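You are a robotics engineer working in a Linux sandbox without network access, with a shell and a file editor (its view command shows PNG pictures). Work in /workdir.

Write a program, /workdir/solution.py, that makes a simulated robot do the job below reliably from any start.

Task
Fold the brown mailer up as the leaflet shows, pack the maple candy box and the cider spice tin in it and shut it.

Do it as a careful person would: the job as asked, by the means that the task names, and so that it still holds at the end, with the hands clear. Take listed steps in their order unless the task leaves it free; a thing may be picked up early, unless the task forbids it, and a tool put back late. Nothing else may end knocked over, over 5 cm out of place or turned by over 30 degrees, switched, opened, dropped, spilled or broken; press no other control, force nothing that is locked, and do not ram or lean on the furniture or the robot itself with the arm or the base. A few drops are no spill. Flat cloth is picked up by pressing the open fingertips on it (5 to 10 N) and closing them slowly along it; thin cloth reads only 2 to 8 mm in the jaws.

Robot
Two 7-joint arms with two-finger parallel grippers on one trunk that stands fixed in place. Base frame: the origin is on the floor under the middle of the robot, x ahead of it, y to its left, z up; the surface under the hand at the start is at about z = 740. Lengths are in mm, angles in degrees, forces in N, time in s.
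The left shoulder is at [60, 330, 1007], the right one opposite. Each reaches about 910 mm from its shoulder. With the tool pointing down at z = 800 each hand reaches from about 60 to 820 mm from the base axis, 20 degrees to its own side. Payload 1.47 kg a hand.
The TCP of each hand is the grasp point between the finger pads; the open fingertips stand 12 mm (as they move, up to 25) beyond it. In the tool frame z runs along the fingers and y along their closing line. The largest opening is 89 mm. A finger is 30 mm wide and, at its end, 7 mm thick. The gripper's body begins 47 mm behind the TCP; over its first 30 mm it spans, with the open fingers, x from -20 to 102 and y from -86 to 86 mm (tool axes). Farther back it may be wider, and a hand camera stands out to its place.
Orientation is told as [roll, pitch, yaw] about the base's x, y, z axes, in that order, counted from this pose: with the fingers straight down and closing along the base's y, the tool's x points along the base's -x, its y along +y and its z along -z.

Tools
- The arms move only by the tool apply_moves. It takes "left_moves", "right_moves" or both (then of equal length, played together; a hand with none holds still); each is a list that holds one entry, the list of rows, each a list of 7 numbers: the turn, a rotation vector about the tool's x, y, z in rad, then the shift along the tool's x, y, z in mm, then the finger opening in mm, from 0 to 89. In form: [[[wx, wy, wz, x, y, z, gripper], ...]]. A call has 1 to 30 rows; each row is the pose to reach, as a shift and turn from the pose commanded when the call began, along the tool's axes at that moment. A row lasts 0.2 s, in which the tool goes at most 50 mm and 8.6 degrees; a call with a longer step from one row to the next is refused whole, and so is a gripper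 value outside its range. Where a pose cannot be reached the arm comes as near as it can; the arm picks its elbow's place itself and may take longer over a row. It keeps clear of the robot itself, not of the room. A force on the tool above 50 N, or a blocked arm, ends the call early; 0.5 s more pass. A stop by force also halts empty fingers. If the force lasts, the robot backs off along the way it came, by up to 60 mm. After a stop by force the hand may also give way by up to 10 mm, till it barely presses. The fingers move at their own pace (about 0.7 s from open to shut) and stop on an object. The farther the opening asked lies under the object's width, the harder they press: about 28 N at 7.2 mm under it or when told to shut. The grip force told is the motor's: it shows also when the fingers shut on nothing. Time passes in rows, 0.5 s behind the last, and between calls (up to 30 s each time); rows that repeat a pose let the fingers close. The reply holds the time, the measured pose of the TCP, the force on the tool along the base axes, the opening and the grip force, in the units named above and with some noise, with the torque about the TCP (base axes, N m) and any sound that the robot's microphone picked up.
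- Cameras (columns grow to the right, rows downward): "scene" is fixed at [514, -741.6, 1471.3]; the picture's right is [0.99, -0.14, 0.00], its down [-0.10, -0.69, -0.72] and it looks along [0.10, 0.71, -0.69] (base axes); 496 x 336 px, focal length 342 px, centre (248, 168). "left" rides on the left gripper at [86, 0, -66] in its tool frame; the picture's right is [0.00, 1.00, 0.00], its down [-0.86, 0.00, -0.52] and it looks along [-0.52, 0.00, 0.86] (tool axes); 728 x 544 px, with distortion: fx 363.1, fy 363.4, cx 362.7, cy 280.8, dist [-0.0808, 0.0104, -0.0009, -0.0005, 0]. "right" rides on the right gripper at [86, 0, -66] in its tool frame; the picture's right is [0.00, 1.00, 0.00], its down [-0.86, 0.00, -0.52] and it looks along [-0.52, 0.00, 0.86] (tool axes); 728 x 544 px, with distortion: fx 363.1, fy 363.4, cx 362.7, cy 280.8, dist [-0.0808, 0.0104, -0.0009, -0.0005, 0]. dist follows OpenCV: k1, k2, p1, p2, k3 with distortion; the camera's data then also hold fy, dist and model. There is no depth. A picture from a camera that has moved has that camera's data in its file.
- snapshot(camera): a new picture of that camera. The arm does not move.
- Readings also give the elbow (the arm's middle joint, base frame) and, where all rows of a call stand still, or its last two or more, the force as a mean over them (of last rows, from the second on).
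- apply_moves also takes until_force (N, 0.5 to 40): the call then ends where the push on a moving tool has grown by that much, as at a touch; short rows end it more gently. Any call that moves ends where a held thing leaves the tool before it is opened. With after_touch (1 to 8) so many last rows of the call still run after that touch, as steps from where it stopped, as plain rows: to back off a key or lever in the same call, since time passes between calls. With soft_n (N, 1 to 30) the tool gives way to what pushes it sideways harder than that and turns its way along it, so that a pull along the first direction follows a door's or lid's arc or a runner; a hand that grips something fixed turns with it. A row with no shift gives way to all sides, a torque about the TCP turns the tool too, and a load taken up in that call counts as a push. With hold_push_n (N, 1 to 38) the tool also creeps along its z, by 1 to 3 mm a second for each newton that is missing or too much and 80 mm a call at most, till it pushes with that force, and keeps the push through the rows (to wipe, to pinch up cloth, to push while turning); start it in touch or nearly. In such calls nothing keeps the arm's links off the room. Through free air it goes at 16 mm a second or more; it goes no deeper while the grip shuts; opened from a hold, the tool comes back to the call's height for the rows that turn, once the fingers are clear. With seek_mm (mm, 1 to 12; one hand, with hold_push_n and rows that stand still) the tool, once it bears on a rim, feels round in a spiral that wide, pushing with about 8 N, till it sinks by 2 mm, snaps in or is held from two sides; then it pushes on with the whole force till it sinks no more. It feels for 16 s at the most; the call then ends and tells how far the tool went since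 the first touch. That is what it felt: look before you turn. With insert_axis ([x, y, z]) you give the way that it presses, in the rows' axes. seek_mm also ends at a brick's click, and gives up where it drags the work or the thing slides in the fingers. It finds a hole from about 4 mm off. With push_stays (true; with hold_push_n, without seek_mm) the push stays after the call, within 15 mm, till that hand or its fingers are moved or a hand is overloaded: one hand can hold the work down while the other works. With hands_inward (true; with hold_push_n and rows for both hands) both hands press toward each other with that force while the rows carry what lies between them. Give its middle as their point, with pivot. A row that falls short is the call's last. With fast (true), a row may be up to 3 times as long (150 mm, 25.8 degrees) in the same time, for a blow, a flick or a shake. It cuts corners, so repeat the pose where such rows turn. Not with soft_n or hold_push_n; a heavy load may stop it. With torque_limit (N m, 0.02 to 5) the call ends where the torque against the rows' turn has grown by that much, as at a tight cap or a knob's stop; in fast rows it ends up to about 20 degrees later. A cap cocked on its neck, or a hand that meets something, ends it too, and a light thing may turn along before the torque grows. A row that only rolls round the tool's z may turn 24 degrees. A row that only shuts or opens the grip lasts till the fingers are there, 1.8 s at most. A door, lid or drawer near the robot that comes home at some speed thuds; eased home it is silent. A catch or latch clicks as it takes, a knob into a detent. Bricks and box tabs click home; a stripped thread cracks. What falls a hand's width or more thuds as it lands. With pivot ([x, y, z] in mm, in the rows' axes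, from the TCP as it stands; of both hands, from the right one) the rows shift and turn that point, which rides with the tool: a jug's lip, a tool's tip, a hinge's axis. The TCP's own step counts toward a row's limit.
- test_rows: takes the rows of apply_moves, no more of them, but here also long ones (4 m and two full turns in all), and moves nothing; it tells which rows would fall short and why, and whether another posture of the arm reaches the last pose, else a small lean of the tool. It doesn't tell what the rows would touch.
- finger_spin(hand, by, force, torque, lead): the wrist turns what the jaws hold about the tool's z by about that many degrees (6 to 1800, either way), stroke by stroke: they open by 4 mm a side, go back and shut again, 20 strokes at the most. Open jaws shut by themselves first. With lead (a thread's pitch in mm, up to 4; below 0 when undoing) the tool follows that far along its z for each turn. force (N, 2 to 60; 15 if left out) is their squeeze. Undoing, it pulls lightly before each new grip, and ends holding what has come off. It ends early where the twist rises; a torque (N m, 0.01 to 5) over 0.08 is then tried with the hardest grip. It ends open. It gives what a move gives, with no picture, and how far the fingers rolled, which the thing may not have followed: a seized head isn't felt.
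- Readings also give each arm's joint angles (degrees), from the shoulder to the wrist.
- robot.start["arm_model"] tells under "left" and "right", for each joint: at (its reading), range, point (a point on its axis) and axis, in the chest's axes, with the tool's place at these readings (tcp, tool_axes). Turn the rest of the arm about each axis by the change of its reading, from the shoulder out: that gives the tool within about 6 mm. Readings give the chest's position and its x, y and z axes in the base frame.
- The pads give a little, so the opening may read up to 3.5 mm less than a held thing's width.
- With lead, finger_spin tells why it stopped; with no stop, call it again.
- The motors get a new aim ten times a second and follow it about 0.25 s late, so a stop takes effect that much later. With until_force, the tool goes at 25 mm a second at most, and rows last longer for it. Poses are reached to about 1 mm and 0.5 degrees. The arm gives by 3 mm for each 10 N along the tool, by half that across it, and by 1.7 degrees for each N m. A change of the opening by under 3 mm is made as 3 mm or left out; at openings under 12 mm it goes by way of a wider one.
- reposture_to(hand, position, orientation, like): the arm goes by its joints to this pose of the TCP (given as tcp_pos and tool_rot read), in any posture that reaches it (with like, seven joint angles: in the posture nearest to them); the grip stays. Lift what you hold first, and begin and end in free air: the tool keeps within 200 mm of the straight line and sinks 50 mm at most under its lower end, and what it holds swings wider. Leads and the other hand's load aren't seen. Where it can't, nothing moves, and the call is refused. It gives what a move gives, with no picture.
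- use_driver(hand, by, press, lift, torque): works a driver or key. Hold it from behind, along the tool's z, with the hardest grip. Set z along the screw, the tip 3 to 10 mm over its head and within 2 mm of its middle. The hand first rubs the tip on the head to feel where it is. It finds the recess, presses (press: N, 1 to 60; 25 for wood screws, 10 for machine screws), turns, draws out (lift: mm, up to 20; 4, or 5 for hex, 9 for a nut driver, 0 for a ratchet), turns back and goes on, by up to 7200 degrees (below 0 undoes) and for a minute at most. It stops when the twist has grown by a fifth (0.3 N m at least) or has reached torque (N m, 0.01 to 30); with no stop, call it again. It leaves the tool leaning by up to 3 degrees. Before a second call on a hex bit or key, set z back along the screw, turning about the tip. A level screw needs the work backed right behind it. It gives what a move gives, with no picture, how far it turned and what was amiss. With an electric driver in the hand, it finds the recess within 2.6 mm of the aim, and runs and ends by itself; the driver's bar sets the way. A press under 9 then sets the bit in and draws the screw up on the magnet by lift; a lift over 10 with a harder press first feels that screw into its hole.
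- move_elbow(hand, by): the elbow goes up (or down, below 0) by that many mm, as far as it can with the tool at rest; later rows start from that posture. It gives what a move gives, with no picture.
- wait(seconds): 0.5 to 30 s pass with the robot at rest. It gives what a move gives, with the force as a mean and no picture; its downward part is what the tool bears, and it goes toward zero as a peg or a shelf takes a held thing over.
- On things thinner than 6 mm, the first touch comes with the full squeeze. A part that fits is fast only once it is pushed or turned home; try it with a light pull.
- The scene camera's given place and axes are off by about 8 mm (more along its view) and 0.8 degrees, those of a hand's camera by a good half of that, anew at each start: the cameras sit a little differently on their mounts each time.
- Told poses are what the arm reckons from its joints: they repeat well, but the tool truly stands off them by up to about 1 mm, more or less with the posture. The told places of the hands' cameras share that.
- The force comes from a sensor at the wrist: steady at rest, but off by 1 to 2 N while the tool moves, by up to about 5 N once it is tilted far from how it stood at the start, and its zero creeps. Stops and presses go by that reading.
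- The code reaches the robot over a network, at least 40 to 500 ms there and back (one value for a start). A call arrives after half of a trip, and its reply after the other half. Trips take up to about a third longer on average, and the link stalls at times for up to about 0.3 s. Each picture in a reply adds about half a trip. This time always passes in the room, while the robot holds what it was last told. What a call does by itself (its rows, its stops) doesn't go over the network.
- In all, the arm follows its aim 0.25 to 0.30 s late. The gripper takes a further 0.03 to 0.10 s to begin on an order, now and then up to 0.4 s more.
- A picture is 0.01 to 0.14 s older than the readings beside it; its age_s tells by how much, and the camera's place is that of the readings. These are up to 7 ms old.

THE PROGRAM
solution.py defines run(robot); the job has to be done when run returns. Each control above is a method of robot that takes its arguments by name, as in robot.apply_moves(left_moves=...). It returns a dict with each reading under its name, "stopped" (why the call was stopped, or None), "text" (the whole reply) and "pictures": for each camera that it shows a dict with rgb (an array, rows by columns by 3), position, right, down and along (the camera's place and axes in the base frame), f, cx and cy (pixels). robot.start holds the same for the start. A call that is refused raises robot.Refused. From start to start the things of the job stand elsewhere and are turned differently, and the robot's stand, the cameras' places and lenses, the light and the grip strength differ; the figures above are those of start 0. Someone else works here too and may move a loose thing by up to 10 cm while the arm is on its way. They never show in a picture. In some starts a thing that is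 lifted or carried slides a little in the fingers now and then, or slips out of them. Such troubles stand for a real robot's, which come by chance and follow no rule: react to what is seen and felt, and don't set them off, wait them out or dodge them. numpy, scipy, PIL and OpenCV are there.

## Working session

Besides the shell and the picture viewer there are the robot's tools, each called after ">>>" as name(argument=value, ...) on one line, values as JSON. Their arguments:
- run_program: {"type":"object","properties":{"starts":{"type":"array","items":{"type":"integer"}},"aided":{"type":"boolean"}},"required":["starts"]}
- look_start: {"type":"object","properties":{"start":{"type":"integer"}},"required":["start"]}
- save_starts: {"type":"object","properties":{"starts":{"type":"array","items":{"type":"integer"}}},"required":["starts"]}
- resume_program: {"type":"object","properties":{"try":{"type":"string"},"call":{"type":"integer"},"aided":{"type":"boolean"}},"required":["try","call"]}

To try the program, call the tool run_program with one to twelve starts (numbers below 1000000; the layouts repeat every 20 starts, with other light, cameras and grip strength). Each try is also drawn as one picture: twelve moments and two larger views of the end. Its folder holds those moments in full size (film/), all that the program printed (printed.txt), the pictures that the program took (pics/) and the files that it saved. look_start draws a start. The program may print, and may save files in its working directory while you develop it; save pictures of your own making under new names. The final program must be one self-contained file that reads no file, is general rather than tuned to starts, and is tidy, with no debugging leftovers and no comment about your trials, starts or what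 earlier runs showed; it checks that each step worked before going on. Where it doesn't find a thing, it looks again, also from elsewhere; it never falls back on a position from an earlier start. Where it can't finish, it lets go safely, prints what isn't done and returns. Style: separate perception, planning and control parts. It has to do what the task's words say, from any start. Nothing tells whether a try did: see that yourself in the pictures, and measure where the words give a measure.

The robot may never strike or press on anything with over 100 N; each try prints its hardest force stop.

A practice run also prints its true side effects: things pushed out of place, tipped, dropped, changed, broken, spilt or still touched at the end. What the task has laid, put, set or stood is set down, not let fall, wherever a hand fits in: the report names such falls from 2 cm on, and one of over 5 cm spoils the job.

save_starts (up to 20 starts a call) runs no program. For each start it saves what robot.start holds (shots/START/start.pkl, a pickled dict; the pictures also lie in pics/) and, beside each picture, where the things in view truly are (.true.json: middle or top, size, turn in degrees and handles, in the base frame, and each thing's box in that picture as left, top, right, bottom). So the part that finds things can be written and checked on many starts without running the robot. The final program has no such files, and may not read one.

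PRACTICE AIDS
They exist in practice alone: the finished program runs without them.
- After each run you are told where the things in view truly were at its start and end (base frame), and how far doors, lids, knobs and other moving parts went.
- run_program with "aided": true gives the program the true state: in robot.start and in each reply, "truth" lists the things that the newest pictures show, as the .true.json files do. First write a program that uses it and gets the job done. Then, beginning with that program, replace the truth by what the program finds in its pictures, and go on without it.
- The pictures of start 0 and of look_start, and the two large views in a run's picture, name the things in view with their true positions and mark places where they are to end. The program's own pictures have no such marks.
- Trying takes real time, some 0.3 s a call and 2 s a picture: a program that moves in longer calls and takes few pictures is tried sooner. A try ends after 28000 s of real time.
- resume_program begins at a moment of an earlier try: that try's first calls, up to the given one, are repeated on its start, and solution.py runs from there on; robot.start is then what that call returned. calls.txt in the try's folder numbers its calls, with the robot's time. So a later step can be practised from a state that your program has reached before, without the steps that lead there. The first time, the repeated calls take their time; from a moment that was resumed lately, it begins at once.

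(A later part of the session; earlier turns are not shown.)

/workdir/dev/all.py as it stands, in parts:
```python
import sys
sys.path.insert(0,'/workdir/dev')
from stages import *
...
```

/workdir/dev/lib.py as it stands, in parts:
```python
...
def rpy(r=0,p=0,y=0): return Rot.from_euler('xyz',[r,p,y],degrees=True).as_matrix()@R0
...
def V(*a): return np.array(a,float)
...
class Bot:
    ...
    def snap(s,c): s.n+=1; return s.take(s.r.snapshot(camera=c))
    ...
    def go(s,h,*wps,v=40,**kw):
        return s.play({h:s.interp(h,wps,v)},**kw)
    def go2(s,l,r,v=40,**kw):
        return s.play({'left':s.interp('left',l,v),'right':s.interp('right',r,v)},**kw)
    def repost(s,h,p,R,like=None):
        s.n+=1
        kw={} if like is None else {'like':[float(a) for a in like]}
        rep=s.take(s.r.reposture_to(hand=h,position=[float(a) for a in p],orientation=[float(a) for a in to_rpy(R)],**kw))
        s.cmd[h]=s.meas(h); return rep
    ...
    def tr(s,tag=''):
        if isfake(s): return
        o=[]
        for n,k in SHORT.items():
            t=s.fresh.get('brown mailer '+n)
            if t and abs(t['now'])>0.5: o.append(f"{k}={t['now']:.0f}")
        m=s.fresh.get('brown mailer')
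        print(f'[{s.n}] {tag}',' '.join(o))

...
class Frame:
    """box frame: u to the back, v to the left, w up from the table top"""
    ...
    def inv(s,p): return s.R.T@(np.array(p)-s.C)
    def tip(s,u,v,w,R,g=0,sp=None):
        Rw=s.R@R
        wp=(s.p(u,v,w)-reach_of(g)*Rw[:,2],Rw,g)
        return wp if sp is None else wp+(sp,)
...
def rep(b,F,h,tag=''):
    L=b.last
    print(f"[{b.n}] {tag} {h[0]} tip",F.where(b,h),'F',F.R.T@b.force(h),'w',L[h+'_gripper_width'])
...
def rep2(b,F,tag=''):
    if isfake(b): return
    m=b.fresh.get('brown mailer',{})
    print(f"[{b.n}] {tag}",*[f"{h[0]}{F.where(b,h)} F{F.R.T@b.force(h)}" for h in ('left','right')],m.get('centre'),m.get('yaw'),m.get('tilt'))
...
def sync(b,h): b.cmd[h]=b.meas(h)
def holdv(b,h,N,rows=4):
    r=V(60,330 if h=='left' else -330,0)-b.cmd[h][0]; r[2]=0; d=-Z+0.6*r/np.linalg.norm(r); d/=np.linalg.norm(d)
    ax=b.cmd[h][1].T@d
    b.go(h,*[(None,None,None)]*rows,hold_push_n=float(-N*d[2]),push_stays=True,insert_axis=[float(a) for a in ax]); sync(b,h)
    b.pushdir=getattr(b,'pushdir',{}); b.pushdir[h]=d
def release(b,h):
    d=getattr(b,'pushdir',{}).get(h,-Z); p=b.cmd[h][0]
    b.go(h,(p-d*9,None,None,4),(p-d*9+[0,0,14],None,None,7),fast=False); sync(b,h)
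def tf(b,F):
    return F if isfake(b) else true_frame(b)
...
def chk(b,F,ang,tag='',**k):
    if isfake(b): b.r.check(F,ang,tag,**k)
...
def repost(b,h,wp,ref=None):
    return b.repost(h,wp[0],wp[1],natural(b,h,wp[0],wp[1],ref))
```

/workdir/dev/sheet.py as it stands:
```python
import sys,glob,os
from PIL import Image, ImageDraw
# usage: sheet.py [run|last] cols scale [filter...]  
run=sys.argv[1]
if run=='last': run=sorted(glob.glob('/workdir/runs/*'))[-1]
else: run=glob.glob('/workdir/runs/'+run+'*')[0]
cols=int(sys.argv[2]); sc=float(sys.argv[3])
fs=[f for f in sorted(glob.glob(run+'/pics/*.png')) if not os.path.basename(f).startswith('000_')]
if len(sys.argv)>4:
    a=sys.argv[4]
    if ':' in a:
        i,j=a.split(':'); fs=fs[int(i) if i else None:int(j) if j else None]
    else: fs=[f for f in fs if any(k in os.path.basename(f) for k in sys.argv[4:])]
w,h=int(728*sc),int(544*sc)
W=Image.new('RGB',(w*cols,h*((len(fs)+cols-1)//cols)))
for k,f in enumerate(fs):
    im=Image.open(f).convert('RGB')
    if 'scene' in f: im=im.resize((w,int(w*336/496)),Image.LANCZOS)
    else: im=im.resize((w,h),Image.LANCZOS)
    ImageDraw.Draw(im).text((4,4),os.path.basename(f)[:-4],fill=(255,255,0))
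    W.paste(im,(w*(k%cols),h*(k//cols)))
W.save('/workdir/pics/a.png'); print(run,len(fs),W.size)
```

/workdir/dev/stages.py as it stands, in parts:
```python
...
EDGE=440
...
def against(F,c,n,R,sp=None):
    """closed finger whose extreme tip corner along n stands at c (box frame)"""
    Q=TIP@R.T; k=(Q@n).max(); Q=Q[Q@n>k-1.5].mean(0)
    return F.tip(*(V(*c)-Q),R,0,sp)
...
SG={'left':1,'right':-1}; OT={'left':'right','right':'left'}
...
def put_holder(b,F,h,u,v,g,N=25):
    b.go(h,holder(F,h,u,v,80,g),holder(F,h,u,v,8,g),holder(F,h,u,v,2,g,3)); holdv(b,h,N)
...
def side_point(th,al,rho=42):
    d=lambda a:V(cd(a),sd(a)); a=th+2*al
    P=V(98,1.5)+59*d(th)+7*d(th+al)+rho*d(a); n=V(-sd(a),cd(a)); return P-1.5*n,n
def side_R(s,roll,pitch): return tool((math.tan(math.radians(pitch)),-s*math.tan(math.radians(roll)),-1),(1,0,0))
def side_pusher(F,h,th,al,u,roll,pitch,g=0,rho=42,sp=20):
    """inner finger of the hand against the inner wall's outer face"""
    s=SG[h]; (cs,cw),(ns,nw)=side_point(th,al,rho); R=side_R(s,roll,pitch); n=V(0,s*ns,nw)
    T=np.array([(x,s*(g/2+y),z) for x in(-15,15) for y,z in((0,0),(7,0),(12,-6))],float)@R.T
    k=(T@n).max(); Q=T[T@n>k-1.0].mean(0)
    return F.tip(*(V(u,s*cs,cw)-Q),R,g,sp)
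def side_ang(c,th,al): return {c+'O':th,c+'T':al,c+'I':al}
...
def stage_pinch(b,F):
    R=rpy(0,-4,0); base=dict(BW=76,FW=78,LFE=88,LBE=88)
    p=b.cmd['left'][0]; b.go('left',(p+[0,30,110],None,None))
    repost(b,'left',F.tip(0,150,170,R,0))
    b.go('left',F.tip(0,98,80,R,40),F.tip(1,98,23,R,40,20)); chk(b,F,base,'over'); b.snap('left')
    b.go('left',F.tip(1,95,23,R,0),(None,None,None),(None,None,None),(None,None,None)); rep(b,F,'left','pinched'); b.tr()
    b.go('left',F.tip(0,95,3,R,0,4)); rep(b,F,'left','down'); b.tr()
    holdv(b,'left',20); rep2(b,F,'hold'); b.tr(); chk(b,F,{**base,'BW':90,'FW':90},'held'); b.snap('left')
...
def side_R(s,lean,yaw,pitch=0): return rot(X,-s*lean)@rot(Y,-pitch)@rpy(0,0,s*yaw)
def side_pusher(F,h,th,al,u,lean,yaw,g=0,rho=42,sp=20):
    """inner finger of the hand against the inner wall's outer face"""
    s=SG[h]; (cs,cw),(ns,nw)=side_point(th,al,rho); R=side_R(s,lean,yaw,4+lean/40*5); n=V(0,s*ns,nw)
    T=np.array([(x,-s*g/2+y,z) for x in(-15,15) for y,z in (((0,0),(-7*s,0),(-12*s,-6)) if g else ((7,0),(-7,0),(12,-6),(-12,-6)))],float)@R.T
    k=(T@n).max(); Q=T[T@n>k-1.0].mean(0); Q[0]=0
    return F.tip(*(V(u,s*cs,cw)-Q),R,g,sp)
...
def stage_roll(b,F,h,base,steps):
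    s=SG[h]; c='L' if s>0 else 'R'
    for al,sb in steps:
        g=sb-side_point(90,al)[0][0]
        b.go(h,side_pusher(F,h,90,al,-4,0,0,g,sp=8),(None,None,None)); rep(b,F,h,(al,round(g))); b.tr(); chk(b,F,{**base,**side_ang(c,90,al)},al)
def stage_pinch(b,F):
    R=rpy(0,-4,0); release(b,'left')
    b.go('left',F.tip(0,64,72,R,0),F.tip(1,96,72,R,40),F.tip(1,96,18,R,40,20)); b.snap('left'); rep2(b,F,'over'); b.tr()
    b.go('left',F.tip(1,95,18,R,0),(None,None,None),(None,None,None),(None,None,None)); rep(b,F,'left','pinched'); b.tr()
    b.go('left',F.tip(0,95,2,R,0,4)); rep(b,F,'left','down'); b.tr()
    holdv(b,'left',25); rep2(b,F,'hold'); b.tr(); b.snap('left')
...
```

```bash
cd /workdir
cat >> dev/stages.py <<'EOF'

ROLL=((45,116),(52,116),(60,114),(62,104),(68,102),(75,101),(79,100.5),(82,100.5),(85,100),(87,100),(90,100))
def stage_up(b,F,h,base,pinch=True):
    s=SG[h]; c='L' if s>0 else 'R'
    if pinch:
        b.go(h,*[side_pusher(F,h,*a) for a in [(75,6,-10,25,90),(84,6,-10,20,90),(90,6,-10,16,90)]],*[(None,None,None)]*8); b.tr('crease')
        b.go(h,*[side_pusher(F,h,*a) for a in [(75,4,-8,22,90),(60,2,-6,28,90),(42,0,-4,32,90)]]); b.tr('rest')
        stage_pinch(b,F); base.update(BW=90,FW=90)
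    for seg in ([(60,4,-4,28,90),(75,6,-4,22,90),(84,6,-6,14,85),(88,6,-8,8,70),(88,6,-8,5,50),(88,6,-8,3,25),(88,6,-8,0,0)],[(89,15,-6,0,0),(89,25,-6,0,0),(89,35,-6,0,0),(89,45,-6,0,0)]):
        b.go(h,*[side_pusher(F,h,*a) for a in seg]); rep2(b,F,seg[-1]); b.tr(); chk(b,F,{**base,**side_ang(c,*seg[-1][:2])},seg[-1])
    stage_roll(b,F,h,base,ROLL)
    b.go(h,(None,None,0),(None,None,None),(None,None,None)); rep(b,F,h,'shut'); b.tr()
EOF
cat > solution.py <<'EOF'
import sys
sys.path.insert(0,'/workdir/dev')
from stages import *
def run(robot):
    b=Bot(robot); b.snap('scene'); b.snap('left'); h='right'
    b.grip['left']=0; b.grip['right']=0; F=Frame(467,-15,-1.9)
    base=dict(BW=75,FW=79,LFE=90,LBE=90,RFE=90,RBE=90)
    stage_up(b,F,h,base)
    b.go(h,(None,None,13),(None,None,None)); sync(b,h); rep(b,F,h,'g13'); b.tr()
    b.go(h,(None,None,26),(None,None,None)); rep(b,F,h,'g26'); b.tr(); b.snap('right')
EOF
grep -n "60, 6" runs/025_start0/printed.txt | cut -c1-80; sed -n '78,84p' runs/025_start0/calls.txt
```

```text
11:[18] (60, 6, -12, 32, 90) l[ 7.7 44.8  3.9] F[-0.1 -0.2 24.4] r[ -11.4 -157. 
78 188.4 s apply_moves
79 190.5 s reposture_to
80 192.1 s apply_moves
81 194.9 s apply_moves
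82 199.3 s apply_moves
83 200.8 s apply_moves
84 202.4 s apply_moves
```

>>> resume_program(try="025_start0", call=81, aided=true)

```text
start 0: the program ran to its end; ended at 233 s after 29 calls; force stops 0; side effects: gift box is still touched; gift box left front ear is still touched; gift box left dust is still touched; gift box left back ear is still touched; gift box right inner is still touched; gift box left side is still touched; picture: runs/027_start0/film.png
truly, at the start (base frame, mm): brown mailer middle [600.0, -109.0, 741.0], turned -91.0 degrees; maple candy box middle [568.0, 284.0, 748.0], turned -34.0 degrees; brown mailer inside top [604.0, -109.0, 743.0], turned -91.0 degrees; cider spice tin middle [582.0, -384.0, 748.0], turned -41.0 degrees; brown mailer right front ear middle [516.0, -226.0, 741.0], turned to -0.0 degrees (shut 90.0, open 0.0); brown mailer right inner wall middle [597.0, -302.0, 741.0], turned to 0.0 degrees (shut 90.0, open 0.0); brown mailer right wall top middle [597.0, -270.0, 741.0], turned to 0.0 degrees (shut 90.0, open 0.0); brown mailer right outer wall middle [598.0, -237.0, 741.0], turned to -0.0 degrees (shut 90.0, open 0.0); brown mailer front wall middle [517.0, -108.0, 741.0], turned to 0.0 degrees (shut 90.0, open 0.0); brown mailer right back ear middle [680.0, -229.0, 741.0], turned to 0.0 degrees (shut 90.0, open 0.0); brown mailer back wall middle [684.0, -111.0, 741.0], turned to -0.0 degrees (shut 90.0, open 0.0); brown mailer left front ear middle [520.0, 11.0, 741.0], turned to -0.0 degrees (shut 90.0, open 0.0); brown mailer right lid wing middle [764.0, -221.0, 741.0], turned to 0.0 degrees (shut 90.0, open 0.0); brown mailer left inner wall middle [604.0, 84.0, 741.0], turned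 to 0.0 degrees (shut 90.0, open 0.0); brown mailer left wall top middle [603.0, 52.0, 741.0], turned to 0.0 degrees (shut 90.0, open 0.0); brown mailer left outer wall middle [603.0, 19.0, 741.0], turned to -0.0 degrees (shut 90.0, open 0.0)
truly, at the end (base frame, mm): brown mailer middle [463.0, -15.0, 742.0], turned -92.0 degrees; maple candy box middle [568.0, 284.0, 748.0], turned -34.0 degrees; brown mailer inside top [467.0, -15.0, 743.0], turned -92.0 degrees; cider spice tin middle [582.0, -384.0, 748.0], turned -41.0 degrees; brown mailer right wall top middle [459.0, -111.0, 801.0], turned to 82.0 degrees (shut 90.0, open 0.0); brown mailer right inner wall middle [460.0, -97.0, 775.0], turned to 78.5 degrees (shut 90.0, open 0.0); brown mailer right outer wall middle [459.0, -114.0, 771.0], turned to 88.6 degrees (shut 90.0, open 0.0); brown mailer left back ear middle [496.0, 79.0, 769.0], turned to 90.1 degrees (shut 90.0, open 0.0); brown mailer left front ear middle [436.0, 81.0, 769.0], turned to 90.1 degrees (shut 90.0, open 0.0); brown mailer right front ear middle [430.0, -109.0, 769.0], turned to 89.4 degrees (shut 90.0, open 0.0); brown mailer left outer wall middle [467.0, 113.0, 741.0], turned to 0.0 degrees (shut 90.0, open 0.0); brown mailer left wall top middle [468.0, 146.0, 742.0], turned to 0.0 degrees (shut 90.0, open 0.0); brown mailer right lid wing middle [512.0, -125.0, 854.0], turned to 0.0 degrees (shut 90.0, open 0.0); brown mailer left inner wall middle [469.0, 178.0, 742.0], turned to 0.0 degrees (shut 90.0, open 0.0); brown mailer front wall middle [409.0, -13.0, 771.0], turned to 91.3 degrees (shut 90.0, open 0.0); brown mailer back wall middle [516.0, -17.0, 771.0], turned to 90.4 degrees (shut 90.0, open 0.0)
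truly, parts that move: brown mailer right front ear turns from 90 (shut) to 0 (open) degrees: -0 at the start, -0 to 98.3 on the way, 89.4 at the end; brown mailer right inner wall turns from 90 (shut) to 0 (open) degrees: 0 at the start, 0 to 86.2 on the way, 78.5 at the end; brown mailer right wall top turns from 90 (shut) to 0 (open) degrees: 0 at the start, 0 to 82 on the way, 82 at the end; brown mailer right outer wall turns from 90 (shut) to 0 (open) degrees: -0 at the start, -0 to 90.7 on the way, 88.6 at the end; brown mailer front wall turns from 90 (shut) to 0 (open) degrees: 0 at the start, 0 to 92.6 on the way, 91.3 at the end; brown mailer right back ear turns from 90 (shut) to 0 (open) degrees: 0 at the start, 0 to 98 on the way, 89.4 at the end; brown mailer back wall turns from 90 (shut) to 0 (open) degrees: -0 at the start, -0 to 90.4 on the way, 90.4 at the end; brown mailer left front ear turns from 90 (shut) to 0 (open) degrees: -0 at the start, -0 to 90.3 on the way, 90.1 at the end
 93.9  7.3] F [-0.5  0.3  7.7] w 3.2
[9]  FW=92 BW=88 LFE=90 LBE=90 RBE=90 RO=45 RI=1
[10] hold l[ 2.2 94.   5.9] F[ 1.5 -1.9 20.7] r[  -4.7 -189.2   59.6] F[-0.4  0.2  0.2] [463.0, -15.0, 742.0] -92.0 0
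[10]  FW=93 BW=90 LFE=90 LBE=90 RBE=90 RO=45 RI=1
[12] (88, 6, -8, 0, 0) l[ 1.9 94.3  5.6] F[ 2.5 -1.2 23.4] r[  -8.4 -106.2  102.9] F[-0.4 -0.4  0.2] [462.0, -15.0, 742.0] -93.0 0
[12]  FW=93 BW=90 LFE=90 RFE=93 LBE=90 RBE=90 RO=90 RI=4
[13] (89, 45, -6, 0, 0) l[ 1.9 94.3  5.5] F[ 2.5 -1.3 23.5] r[ -6.8 -51.9  69.5] F[-0.3 -0.8  1.8] [462.0, -15.0, 741.0] -92.0 0
[13]  FW=93 BW=90 LFE=90 RFE=93 LBE=90 RBE=90 RO=90 RI=17 LID=1
[14] (45, 65) r tip [ -4.9 -87.5  68.3] F [-0.2  0.4  1.4] w 65.2
[14]  BW=90 LFE=90 RFE=93 LBE=90 RBE=90 RO=82 RI=14 LID=1
[15] (52, 65) r tip [ -4.4 -80.9  61.4] F [-2.2  2.5  7.6] w 66.8
[15]  BW=90 LFE=90 RFE=93 LBE=90 RBE=90 RO=83 RI=16 LID=1
[16] (60, 59) r tip [ -3.  -87.6  50.3] F [-1.2 -6.  10.7] w 62.0
[16]  BW=90 LFE=90 RFE=93 LBE=90 RBE=90 RO=85 RI=32 LID=1
  NOTE 17 ['stopped in row 2 (right hand): the held thing left the tool']
[18] (62, 48) r tip [ -4.3 -80.2  43.1] F [-0.3  0.5  1.3] w 46.8
[18]  FW=91 BW=90 LFE=90 RFE=97 LBE=90 RBE=97 RO=91 RI=26
[19] (68, 41) r tip [ -3.8 -81.5  36. ] F [0.6 0.9 2. ] w 40.8
[19]  FW=91 BW=90 LFE=90 RFE=94 LBE=90 RBE=92 RO=90 RI=32
[20] (75, 32) r tip [ -4.5 -84.6  28. ] F [0.3 1.7 1.9] w 32.4
[20]  FW=91 BW=90 LFE=90 RFE=94 LBE=90 RBE=92 RO=90 RI=47
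[21] (79, 26) r tip [ -4.3 -87.   23.7] F [0.3 1.8 2.1] w 26.4
[21]  FW=91 BW=90 LFE=90 RFE=94 LBE=90 RBE=92 RO=90 RI=57
[22] (82, 22) r tip [ -4.2 -87.6  23.6] F [-0.6  1.9  4.4] w 24.4
[22]  FW=91 BW=90 LFE=90 RFE=93 LBE=90 RBE=92 RO=90 RI=60
[23] (85, 18) r tip [ -4.2 -89.1  23.1] F [-2.4  2.1  7. ] w 22.8
[23]  FW=91 BW=90 LFE=90 RFE=91 LBE=90 RBE=90 RO=89 RI=63
[24] (87, 15) r tip [ -3.7 -89.6  23.4] F [-2.4  2.9  8.7] w 21.6
[24]  FW=91 BW=90 LFE=90 RFE=90 LBE=90 RBE=89 RO=89 RI=70
[25] (90, 11) r tip [ -3.7 -90.6  23.5] F [-1.3  4.3  9.1] w 20.0
[25]  FW=91 BW=90 LFE=90 RFE=89 LBE=90 RBE=89 RO=89 RI=77
[26] shut r tip [ -3.6 -91.   24. ] F [-1.6  3.3  9.8] w 19.2
[26]  FW=91 BW=90 LFE=90 RFE=89 LBE=90 RBE=89 RO=89 RI=81
  SHORT right [0.9 3.1 5.6] 1.1 [14.0, 14.2, 15.1, 134.3, -9.9, 29.0, -140.5]
[27] g13 r tip [ -3.4 -91.3  24. ] F [-1.2 -2.2  1.1] w 18.0
[27]  FW=91 BW=90 LFE=90 RFE=89 LBE=90 RBE=89 RO=89 RI=86
[28] g26 r tip [ -4.  -90.6  23.6] F [-0.2  1.6  0. ] w 26.4
[28]  FW=91 BW=90 LFE=90 RFE=89 LBE=90 RBE=89 RO=89 RI=78
```

```bash
cd /workdir
python3 - <<'EOF'
s=open('/workdir/dev/lib.py').read()
s=s.replace("""        m=s.fresh.get('brown mailer')
        print(f'[{s.n}] {tag}',' '.join(o))""","""        print(f'[{s.n}] {tag}',' '.join(x for x in o if not getattr(s,'only',None) or x.split('=')[0] in s.only))""")
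open('/workdir/dev/lib.py','w').write(s)
EOF
cat > solution.py <<'EOF'
import sys
sys.path.insert(0,'/workdir/dev')
from stages import *
def run(robot):
    b=Bot(robot); b.snap('scene'); b.snap('right'); h='right'; b.only='FW BW RO RT RI'.split()
    b.grip['left']=0; b.grip['right']=26; F=Frame(462,-15,-2.2); R=side_R(-1,0,0,4)
    W=lambda g,z,sp=4: F.tip(-4,-(99.7-g/2),z,R,g,sp)
    b.go(h,W(30,22),W(36,9),(None,None,None)); rep(b,F,h,'low'); b.tr()
    for g in (28,22,16,12):
        b.go(h,W(g,9,2),(None,None,None),(None,None,None)); rep(b,F,h,g); b.tr()
    b.go(h,W(9,9,2),(None,None,0),(None,None,None),(None,None,None)); rep(b,F,h,'shut'); b.tr()
    b.go(h,(None,None,13),(None,None,None)); sync(b,h); rep(b,F,h,'g13'); b.tr()
    b.go(h,(None,None,26),(None,None,None)); rep(b,F,h,'g26'); b.tr(); b.snap('right')
EOF
```

```text
(no output)
```

>>> resume_program(try="027_start0", call=102, aided=true)

```text
start 0: the program ran to its end; ended at 239 s after 12 calls; force stops 0; side effects: gift box is still touched; gift box left front ear is still touched; gift box left dust is still touched; gift box left back ear is still touched; gift box left side is still touched; picture: runs/028_start0/film.png
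truly, at the start (base frame, mm): brown mailer middle [600.0, -109.0, 741.0], turned -91.0 degrees; maple candy box middle [568.0, 284.0, 748.0], turned -34.0 degrees; brown mailer inside top [604.0, -109.0, 743.0], turned -91.0 degrees; cider spice tin middle [582.0, -384.0, 748.0], turned -41.0 degrees; brown mailer right front ear middle [516.0, -226.0, 741.0], turned to -0.0 degrees (shut 90.0, open 0.0); brown mailer right inner wall middle [597.0, -302.0, 741.0], turned to 0.0 degrees (shut 90.0, open 0.0); brown mailer right wall top middle [597.0, -270.0, 741.0], turned to 0.0 degrees (shut 90.0, open 0.0); brown mailer right outer wall middle [598.0, -237.0, 741.0], turned to -0.0 degrees (shut 90.0, open 0.0); brown mailer front wall middle [517.0, -108.0, 741.0], turned to 0.0 degrees (shut 90.0, open 0.0); brown mailer right back ear middle [680.0, -229.0, 741.0], turned to 0.0 degrees (shut 90.0, open 0.0); brown mailer back wall middle [684.0, -111.0, 741.0], turned to -0.0 degrees (shut 90.0, open 0.0); brown mailer left front ear middle [520.0, 11.0, 741.0], turned to -0.0 degrees (shut 90.0, open 0.0); brown mailer right lid wing middle [764.0, -221.0, 741.0], turned to 0.0 degrees (shut 90.0, open 0.0); brown mailer left inner wall middle [604.0, 84.0, 741.0], turned to 0.0 degrees (shut 90.0, open 0.0); brown mailer left wall top middle [603.0, 52.0, 741.0], turned to 0.0 degrees (shut 90.0, open 0.0); brown mailer left outer wall middle [603.0, 19.0, 741.0], turned to -0.0 degrees (shut 90.0, open 0.0)
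truly, at the end (base frame, mm): brown mailer middle [462.0, -15.0, 742.0], turned -92.0 degrees; maple candy box middle [568.0, 284.0, 748.0], turned -34.0 degrees; brown mailer inside top [466.0, -15.0, 743.0], turned -92.0 degrees; cider spice tin middle [582.0, -384.0, 748.0], turned -41.0 degrees; brown mailer right outer wall middle [458.0, -113.0, 771.0], turned to 89.7 degrees (shut 90.0, open 0.0); brown mailer right inner wall middle [459.0, -106.0, 773.0], turned to 102.0 degrees (shut 90.0, open 0.0); brown mailer right front ear middle [429.0, -109.0, 769.0], turned to 89.5 degrees (shut 90.0, open 0.0); brown mailer left back ear middle [496.0, 79.0, 769.0], turned to 90.1 degrees (shut 90.0, open 0.0); brown mailer right wall top middle [459.0, -110.0, 801.0], turned to 77.2 degrees (shut 90.0, open 0.0); brown mailer left front ear middle [436.0, 81.0, 769.0], turned to 90.1 degrees (shut 90.0, open 0.0); brown mailer right back ear middle [489.0, -111.0, 770.0], turned to 89.5 degrees (shut 90.0, open 0.0); brown mailer left outer wall middle [467.0, 113.0, 741.0], turned to 0.1 degrees (shut 90.0, open 0.0); brown mailer left wall top middle [468.0, 146.0, 742.0], turned to 0.0 degrees (shut 90.0, open 0.0); brown mailer right lid wing middle [511.0, -125.0, 854.0], turned to 0.0 degrees (shut 90.0, open 0.0); brown mailer left inner wall middle [470.0, 178.0, 742.0], turned to 0.0 degrees (shut 90.0, open 0.0); brown mailer front wall middle [409.0, -13.0, 771.0], turned to 91.3 degrees (shut 90.0, open 0.0)
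truly, parts that move: brown mailer right front ear turns from 90 (shut) to 0 (open) degrees: -0 at the start, -0 to 98.3 on the way, 89.5 at the end; brown mailer right inner wall turns from 90 (shut) to 0 (open) degrees: 0 at the start, 0 to 108.1 on the way, 102 at the end; brown mailer right wall top turns from 90 (shut) to 0 (open) degrees: 0 at the start, 0 to 98.9 on the way, 77.2 at the end; brown mailer right outer wall turns from 90 (shut) to 0 (open) degrees: -0 at the start, -0 to 90.7 on the way, 89.7 at the end; brown mailer front wall turns from 90 (shut) to 0 (open) degrees: 0 at the start, 0 to 92.6 on the way, 91.3 at the end; brown mailer right back ear turns from 90 (shut) to 0 (open) degrees: 0 at the start, 0 to 98 on the way, 89.5 at the end; brown mailer back wall turns from 90 (shut) to 0 (open) degrees: -0 at the start, -0 to 90.3 on the way, 90.3 at the end; brown mailer left front ear turns from 90 (shut) to 0 (open) degrees: -0 at the start, -0 to 90.3 on the way, 90.1 at the end
[3] low r tip [ -3.9 -81.6   9. ] F [0.1 1.  1.3] w 36.0
[3]  FW=91 BW=90 RO=90 RT=99 RI=54
  NOTE 4 ['stopped in row 5 (right hand): the held thing left the tool']
[5] 28 r tip [ -4.3 -86.1   9. ] F [0.1 1.3 0.6] w 28.0
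[5]  FW=91 RO=89 RT=97 RI=63
[6] 22 r tip [ -3.9 -87.9   9.4] F [0.3 2.7 1.1] w 24.4
[6]  FW=91 RO=89 RT=88 RI=77
[7] 16 r tip [ -4.1 -90.8   9.6] F [0.5 2.9 1.7] w 18.4
[7]  FW=91 RO=89 RT=76 RI=94
[8] 12 r tip [ -4.2 -93.    9.9] F [-0.8  1.7  3. ] w 13.6
[8]  FW=91 RO=90 RT=70 RI=105
[9] shut r tip [ -4.4 -95.2   9.7] F [0.1 0.8 2. ] w 9.2
[9]  FW=91 RO=90 RT=72 RI=108
[10] g13 r tip [ -4.3 -95.    8.8] F [-0.3  0.1  0. ] w 13.2
[10]  FW=91 RO=90 RT=76 RI=103
[11] g26 r tip [ -3.6 -95.2   8.8] F [-0.2  0.1  0. ] w 26.0
[11]  FW=91 RO=90 RT=77 RI=102
```

```bash
cd /workdir
cat >> dev/stages.py <<'EOF'

def stage_roll2(b,F,h,base):
    s=SG[h]; c='L' if s>0 else 'R'; R=side_R(s,0,0,4); P=[]
    for al,rho,sb in ((45,42,116),(52,42,116),(60,42,114),(62,43,104),(68,47,102),(74,51,101)):
        P.append(side_pusher(F,h,90,al,-4,0,0,sb-side_point(90,al,rho)[0][0],rho,sp=6))
    b.go(h,*P[:3]); rep(b,F,h,'straddle'); b.tr()
    b.go(h,*P[3:]); rep(b,F,h,'steep'); b.tr()
    W=lambda g,z,sp=2: F.tip(-4,s*(99.7-g/2),z,R,g,sp)
    b.go(h,W(32,9),W(22,9),W(16,9),W(9,9),(None,None,0),(None,None,None),(None,None,None),(None,None,None)); rep(b,F,h,'shut'); b.tr()
    b.go(h,(None,None,26),(None,None,None)); sync(b,h); b.tr('open')
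def stage_seat(b,F,h):
    s=SG[h]; R=side_R(s,0,0,4)
    b.go(h,F.tip(-4,s*95,75,R,26),F.tip(-4,s*95,75,R,0),(None,None,None))
    b.go(h,F.tip(-4,s*95,62,R,0,3)); holdv(b,h,22); rep(b,F,h,'seat'); b.tr(); release(b,h); b.tr('free')
def stage_lift(b,F,h,base):
    s=SG[h]; c='L' if s>0 else 'R'
    ue=F.inv(V(EDGE,F.p(0,s*215,0)[1],740))[0]; u0=ue-15; R=side_R(s,40,99,9); print('ue',ue)
    p=against(F,(u0,s*234,-8),Z,R)
    b.go(h,F.tip(-30,s*170,130,rpy(0,0,s*45),0)); repost(b,h,(p[0]+[0,0,130],p[1]))
    b.go(h,(p[0]+[0,0,70],p[1],0),p,against(F,(u0,s*208,-8),Z,R)); rep(b,F,h,'under')
    seg=[(0,0,u0,40,99),(12,3,u0,40,99),(24,5,u0+8,40,95),(36,6,-28,40,90),(48,6,-18,38,90),(60,6,-12,32,90)]
    b.go(h,*[side_pusher(F,h,*a) for a in seg]); rep2(b,F,seg[-1]); b.tr()
def stage_over(b,F,h,base):
    for seg in ([(60,4,-8,28,90),(75,6,-6,22,90),(84,6,-6,14,85),(88,6,-8,8,70),(88,6,-8,5,50),(88,6,-8,3,25),(88,6,-8,0,0)],[(89,15,-6,0,0),(89,25,-6,0,0),(89,35,-6,0,0),(89,45,-6,0,0)]):
        b.go(h,*[side_pusher(F,h,*a) for a in seg]); rep2(b,F,seg[-1]); b.tr()
EOF
cat > solution.py <<'EOF'
import sys
sys.path.insert(0,'/workdir/dev')
from stages import *
def run(robot):
    b=Bot(robot); b.snap('scene'); b.snap('right'); b.only='FW BW RO RT RI LO LT LI LFE LBE'.split()
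    b.grip['left']=0; b.grip['right']=26; F=Frame(462,-15,-2.2); R=rpy(0,-4,0); base={}
    stage_seat(b,F,'right'); b.snap('right')
    b.go('right',F.tip(0,-50,80,R,0)); put_holder(b,F,'right',0,-48,0)
    release(b,'left') if 0 else None
    b.go('left',(None,None,30),(None,None,None)); sync(b,'left'); b.go('left',F.tip(0,96,85,R,30)); b.snap('left'); b.tr('ears free'); F=tf(b,F)
    stage_lift(b,F,'left',base); stage_over(b,F,'left',base); b.snap('left'); stage_roll2(b,F,'left',base); stage_seat(b,F,'left')
    release(b,'right'); b.go2([F.tip(0,150,200,R,0)],[F.tip(0,-50,100,R,0),F.tip(0,-150,200,R,0)]); b.snap('left'); b.snap('right'); b.snap('scene'); b.tr()
EOF
tail -4 runs/028_start0/calls.txt
```

```text
111 236.8 s apply_moves
112 237.8 s apply_moves
113 239.1 s apply_moves
114 239.1 s snapshot
```

>>> resume_program(try="028_start0", call=113, aided=true)

```text
start 0: the program ran to its end; ended at 294 s after 35 calls; force stops 0; side effects: none; picture: runs/029_start0/film.png
truly, at the start (base frame, mm): brown mailer middle [600.0, -109.0, 741.0], turned -91.0 degrees; maple candy box middle [568.0, 284.0, 748.0], turned -34.0 degrees; brown mailer inside top [604.0, -109.0, 743.0], turned -91.0 degrees; cider spice tin middle [582.0, -384.0, 748.0], turned -41.0 degrees; brown mailer right front ear middle [516.0, -226.0, 741.0], turned to -0.0 degrees (shut 90.0, open 0.0); brown mailer right inner wall middle [597.0, -302.0, 741.0], turned to 0.0 degrees (shut 90.0, open 0.0); brown mailer right wall top middle [597.0, -270.0, 741.0], turned to 0.0 degrees (shut 90.0, open 0.0); brown mailer right outer wall middle [598.0, -237.0, 741.0], turned to -0.0 degrees (shut 90.0, open 0.0); brown mailer front wall middle [517.0,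 -108.0, 741.0], turned to 0.0 degrees (shut 90.0, open 0.0); brown mailer right back ear middle [680.0, -229.0, 741.0], turned to 0.0 degrees (shut 90.0, open 0.0); brown mailer back wall middle [684.0, -111.0, 741.0], turned to -0.0 degrees (shut 90.0, open 0.0); brown mailer left front ear middle [520.0, 11.0, 741.0], turned to -0.0 degrees (shut 90.0, open 0.0); brown mailer right lid wing middle [764.0, -221.0, 741.0], turned to 0.0 degrees (shut 90.0, open 0.0); brown mailer left inner wall middle [604.0, 84.0, 741.0], turned to 0.0 degrees (shut 90.0, open 0.0); brown mailer left wall top middle [603.0, 52.0, 741.0], turned to 0.0 degrees (shut 90.0, open 0.0); brown mailer left outer wall middle [603.0, 19.0, 741.0], turned to -0.0 degrees (shut 90.0, open 0.0)
truly, at the end (base frame, mm): brown mailer middle [462.0, -16.0, 741.0], turned -92.0 degrees; maple candy box middle [568.0, 284.0, 748.0], turned -34.0 degrees; brown mailer inside top [466.0, -16.0, 743.0], turned -92.0 degrees; cider spice tin middle [582.0, -384.0, 748.0], turned -41.0 degrees; brown mailer right lid wing middle [513.0, -127.0, 853.0], turned to 0.0 degrees (shut 90.0, open 0.0); brown mailer left lid wing middle [521.0, 90.0, 853.0], turned to -0.1 degrees (shut 90.0, open 0.0); brown mailer tuck flap middle [519.0, -18.0, 931.0], turned to 1.0 degrees (shut 90.0, open 0.0); brown mailer left wall top middle [465.0, 79.0, 801.0], turned to 84.7 degrees (shut 90.0, open 0.0); brown mailer right wall top middle [458.0, -111.0, 800.0], turned to 92.9 degrees (shut 90.0, open 0.0); brown mailer lid middle [517.0, -18.0, 853.0], turned to -1.4 degrees (shut 90.0, open 0.0); brown mailer left outer wall middle [465.0, 82.0, 771.0], turned to 89.6 degrees (shut 90.0, open 0.0); brown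 mailer right outer wall middle [458.0, -114.0, 771.0], turned to 89.5 degrees (shut 90.0, open 0.0); brown mailer left inner wall middle [465.0, 75.0, 772.0], turned to 94.6 degrees (shut 90.0, open 0.0); brown mailer right inner wall middle [458.0, -107.0, 771.0], turned to 86.4 degrees (shut 90.0, open 0.0); brown mailer left back ear middle [495.0, 78.0, 770.0], turned to 89.5 degrees (shut 90.0, open 0.0); brown mailer right back ear middle [488.0, -112.0, 770.0], turned to 89.5 degrees (shut 90.0, open 0.0)
truly, parts that move: brown mailer right front ear turns from 90 (shut) to 0 (open) degrees: -0 at the start, -0 to 93.5 on the way, 89.5 at the end; brown mailer right inner wall turns from 90 (shut) to 0 (open) degrees: 0 at the start, 0 to 108.1 on the way, 86.4 at the end; brown mailer right wall top turns from 90 (shut) to 0 (open) degrees: 0 at the start, 0 to 98.9 on the way, 92.9 at the end; brown mailer right outer wall turns from 90 (shut) to 0 (open) degrees: -0 at the start, -0 to 90.5 on the way, 89.5 at the end; brown mailer front wall turns from 90 (shut) to 0 (open) degrees: 0 at the start, 0 to 91.3 on the way, 90.8 at the end; brown mailer right back ear turns from 90 (shut) to 0 (open) degrees: 0 at the start, 0 to 89.5 on the way, 89.5 at the end; brown mailer back wall turns from 90 (shut) to 0 (open) degrees: -0 at the start, -0 to 90.4 on the way, 89.9 at the end; brown mailer left front ear turns from 90 (shut) to 0 (open) degrees: -0 at the start, -0 to 90.1 on the way, 89.5 at the end
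  NOTE 4 ['heard: click, click']
[5] seat r tip [ -4.4 -94.5  63.8] F [ 1.2  0.6 20. ] w 0.0
[5]  FW=91 BW=90 LFE=90 LBE=90 RO=90 RT=88 RI=93
[6] free FW=91 BW=90 LFE=90 LBE=90 RO=90 RT=88 RI=91
  NOTE 12 ['stopped in row 3 (left hand): the held thing left the tool']
[14] ears free FW=91 BW=90 LFE=88 LBE=88 RO=90 RT=90 RI=90
frame [462.  -14.8] -1.8
ue -28.858171305313228
[17] under l tip [-46.3 215.3 -22.8] F [-0.2  0.9 -0.2] w 0.0
[18] (60, 6, -12, 32, 90) l[-12.  157.6  91.1] F[-0.4  0.9 -0.4] r[  0.3 -48.3   3.7] F[ 0.1  2.1 24.1] [462.0, -15.0, 741.0] -92.0 0
[18]  FW=91 BW=90 LFE=88 LO=59 LT=8 LI=7 RO=90 RT=90 RI=90
[19] (88, 6, -8, 0, 0) l[ -8.7 106.1 103. ] F[-0.3  0.4 -0.4] r[  0.3 -48.3   3.7] F[-0.2  1.7 25.1] [462.0, -15.0, 741.0] -92.0 0
[19]  FW=91 BW=90 LFE=90 LBE=90 LO=90 LT=5 LI=4 RO=90 RT=90 RI=90
[20] (89, 45, -6, 0, 0) l[-6.5 52.8 69.5] F[-0.6  3.1  2.7] r[  0.3 -48.4   3.7] F[-0.1  0.7 24.6] [463.0, -15.0, 741.0] -92.0 0
[20]  FW=91 BW=90 LFE=90 LBE=90 LO=90 LT=72 LI=12 RO=90 RT=91 RI=88
  NOTE 22 ['stopped in row 10 (left hand): the held thing left the tool']
[23] straddle l tip [-3.7 82.3 46.9] F [-1.9 -1.6  5.9] w 58.4
[23]  FW=91 BW=90 LFE=89 LBE=89 LO=79 LT=51 LI=72 RO=90 RT=93 RI=87
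[24] steep l tip [-3.8 82.  20.2] F [ 0.9 -0.1  0.7] w 38.0
[24]  FW=91 BW=90 LFE=89 LBE=89 LO=88 LT=87 LI=61 RO=90 RT=93 RI=87
[25] shut l tip [-4.5 94.8  7.5] F [ 1.  -1.5 -1.3] w 9.2
[25]  FW=91 BW=90 LFE=90 LBE=90 LO=90 LT=70 LI=110 RO=90 RT=93 RI=87
[26] open FW=91 BW=90 LFE=90 LBE=90 LO=90 LT=73 LI=106 RO=90 RT=93 RI=86
  NOTE 28 ['heard: click, click']
[29] seat l tip [-3.2 94.4 64.3] F [ 1.9 -1.2 18.6] w 0.0
[29]  FW=91 BW=90 LFE=90 LBE=90 LO=90 LT=85 LI=95 RO=90 RT=93 RI=86
[30] free FW=91 BW=90 LFE=90 LBE=90 LO=90 LT=85 LI=95 RO=90 RT=93 RI=86
[35]  LBE=90 LO=90 LT=85 LI=95 RO=90 RT=93 RI=86
```

```bash
cd /workdir
tail -5 runs/029_start0/calls.txt; python3 dev/sheet.py last 3 0.65 -- 2>/dev/null; python3 dev/sheet.py last 2 0.8 -4:
```

```text
144 291.1 s apply_moves
145 293.1 s apply_moves
146 293.2 s snapshot
147 293.4 s snapshot
148 293.5 s snapshot
/workdir/runs/029_start0 4 (1164, 870)
```

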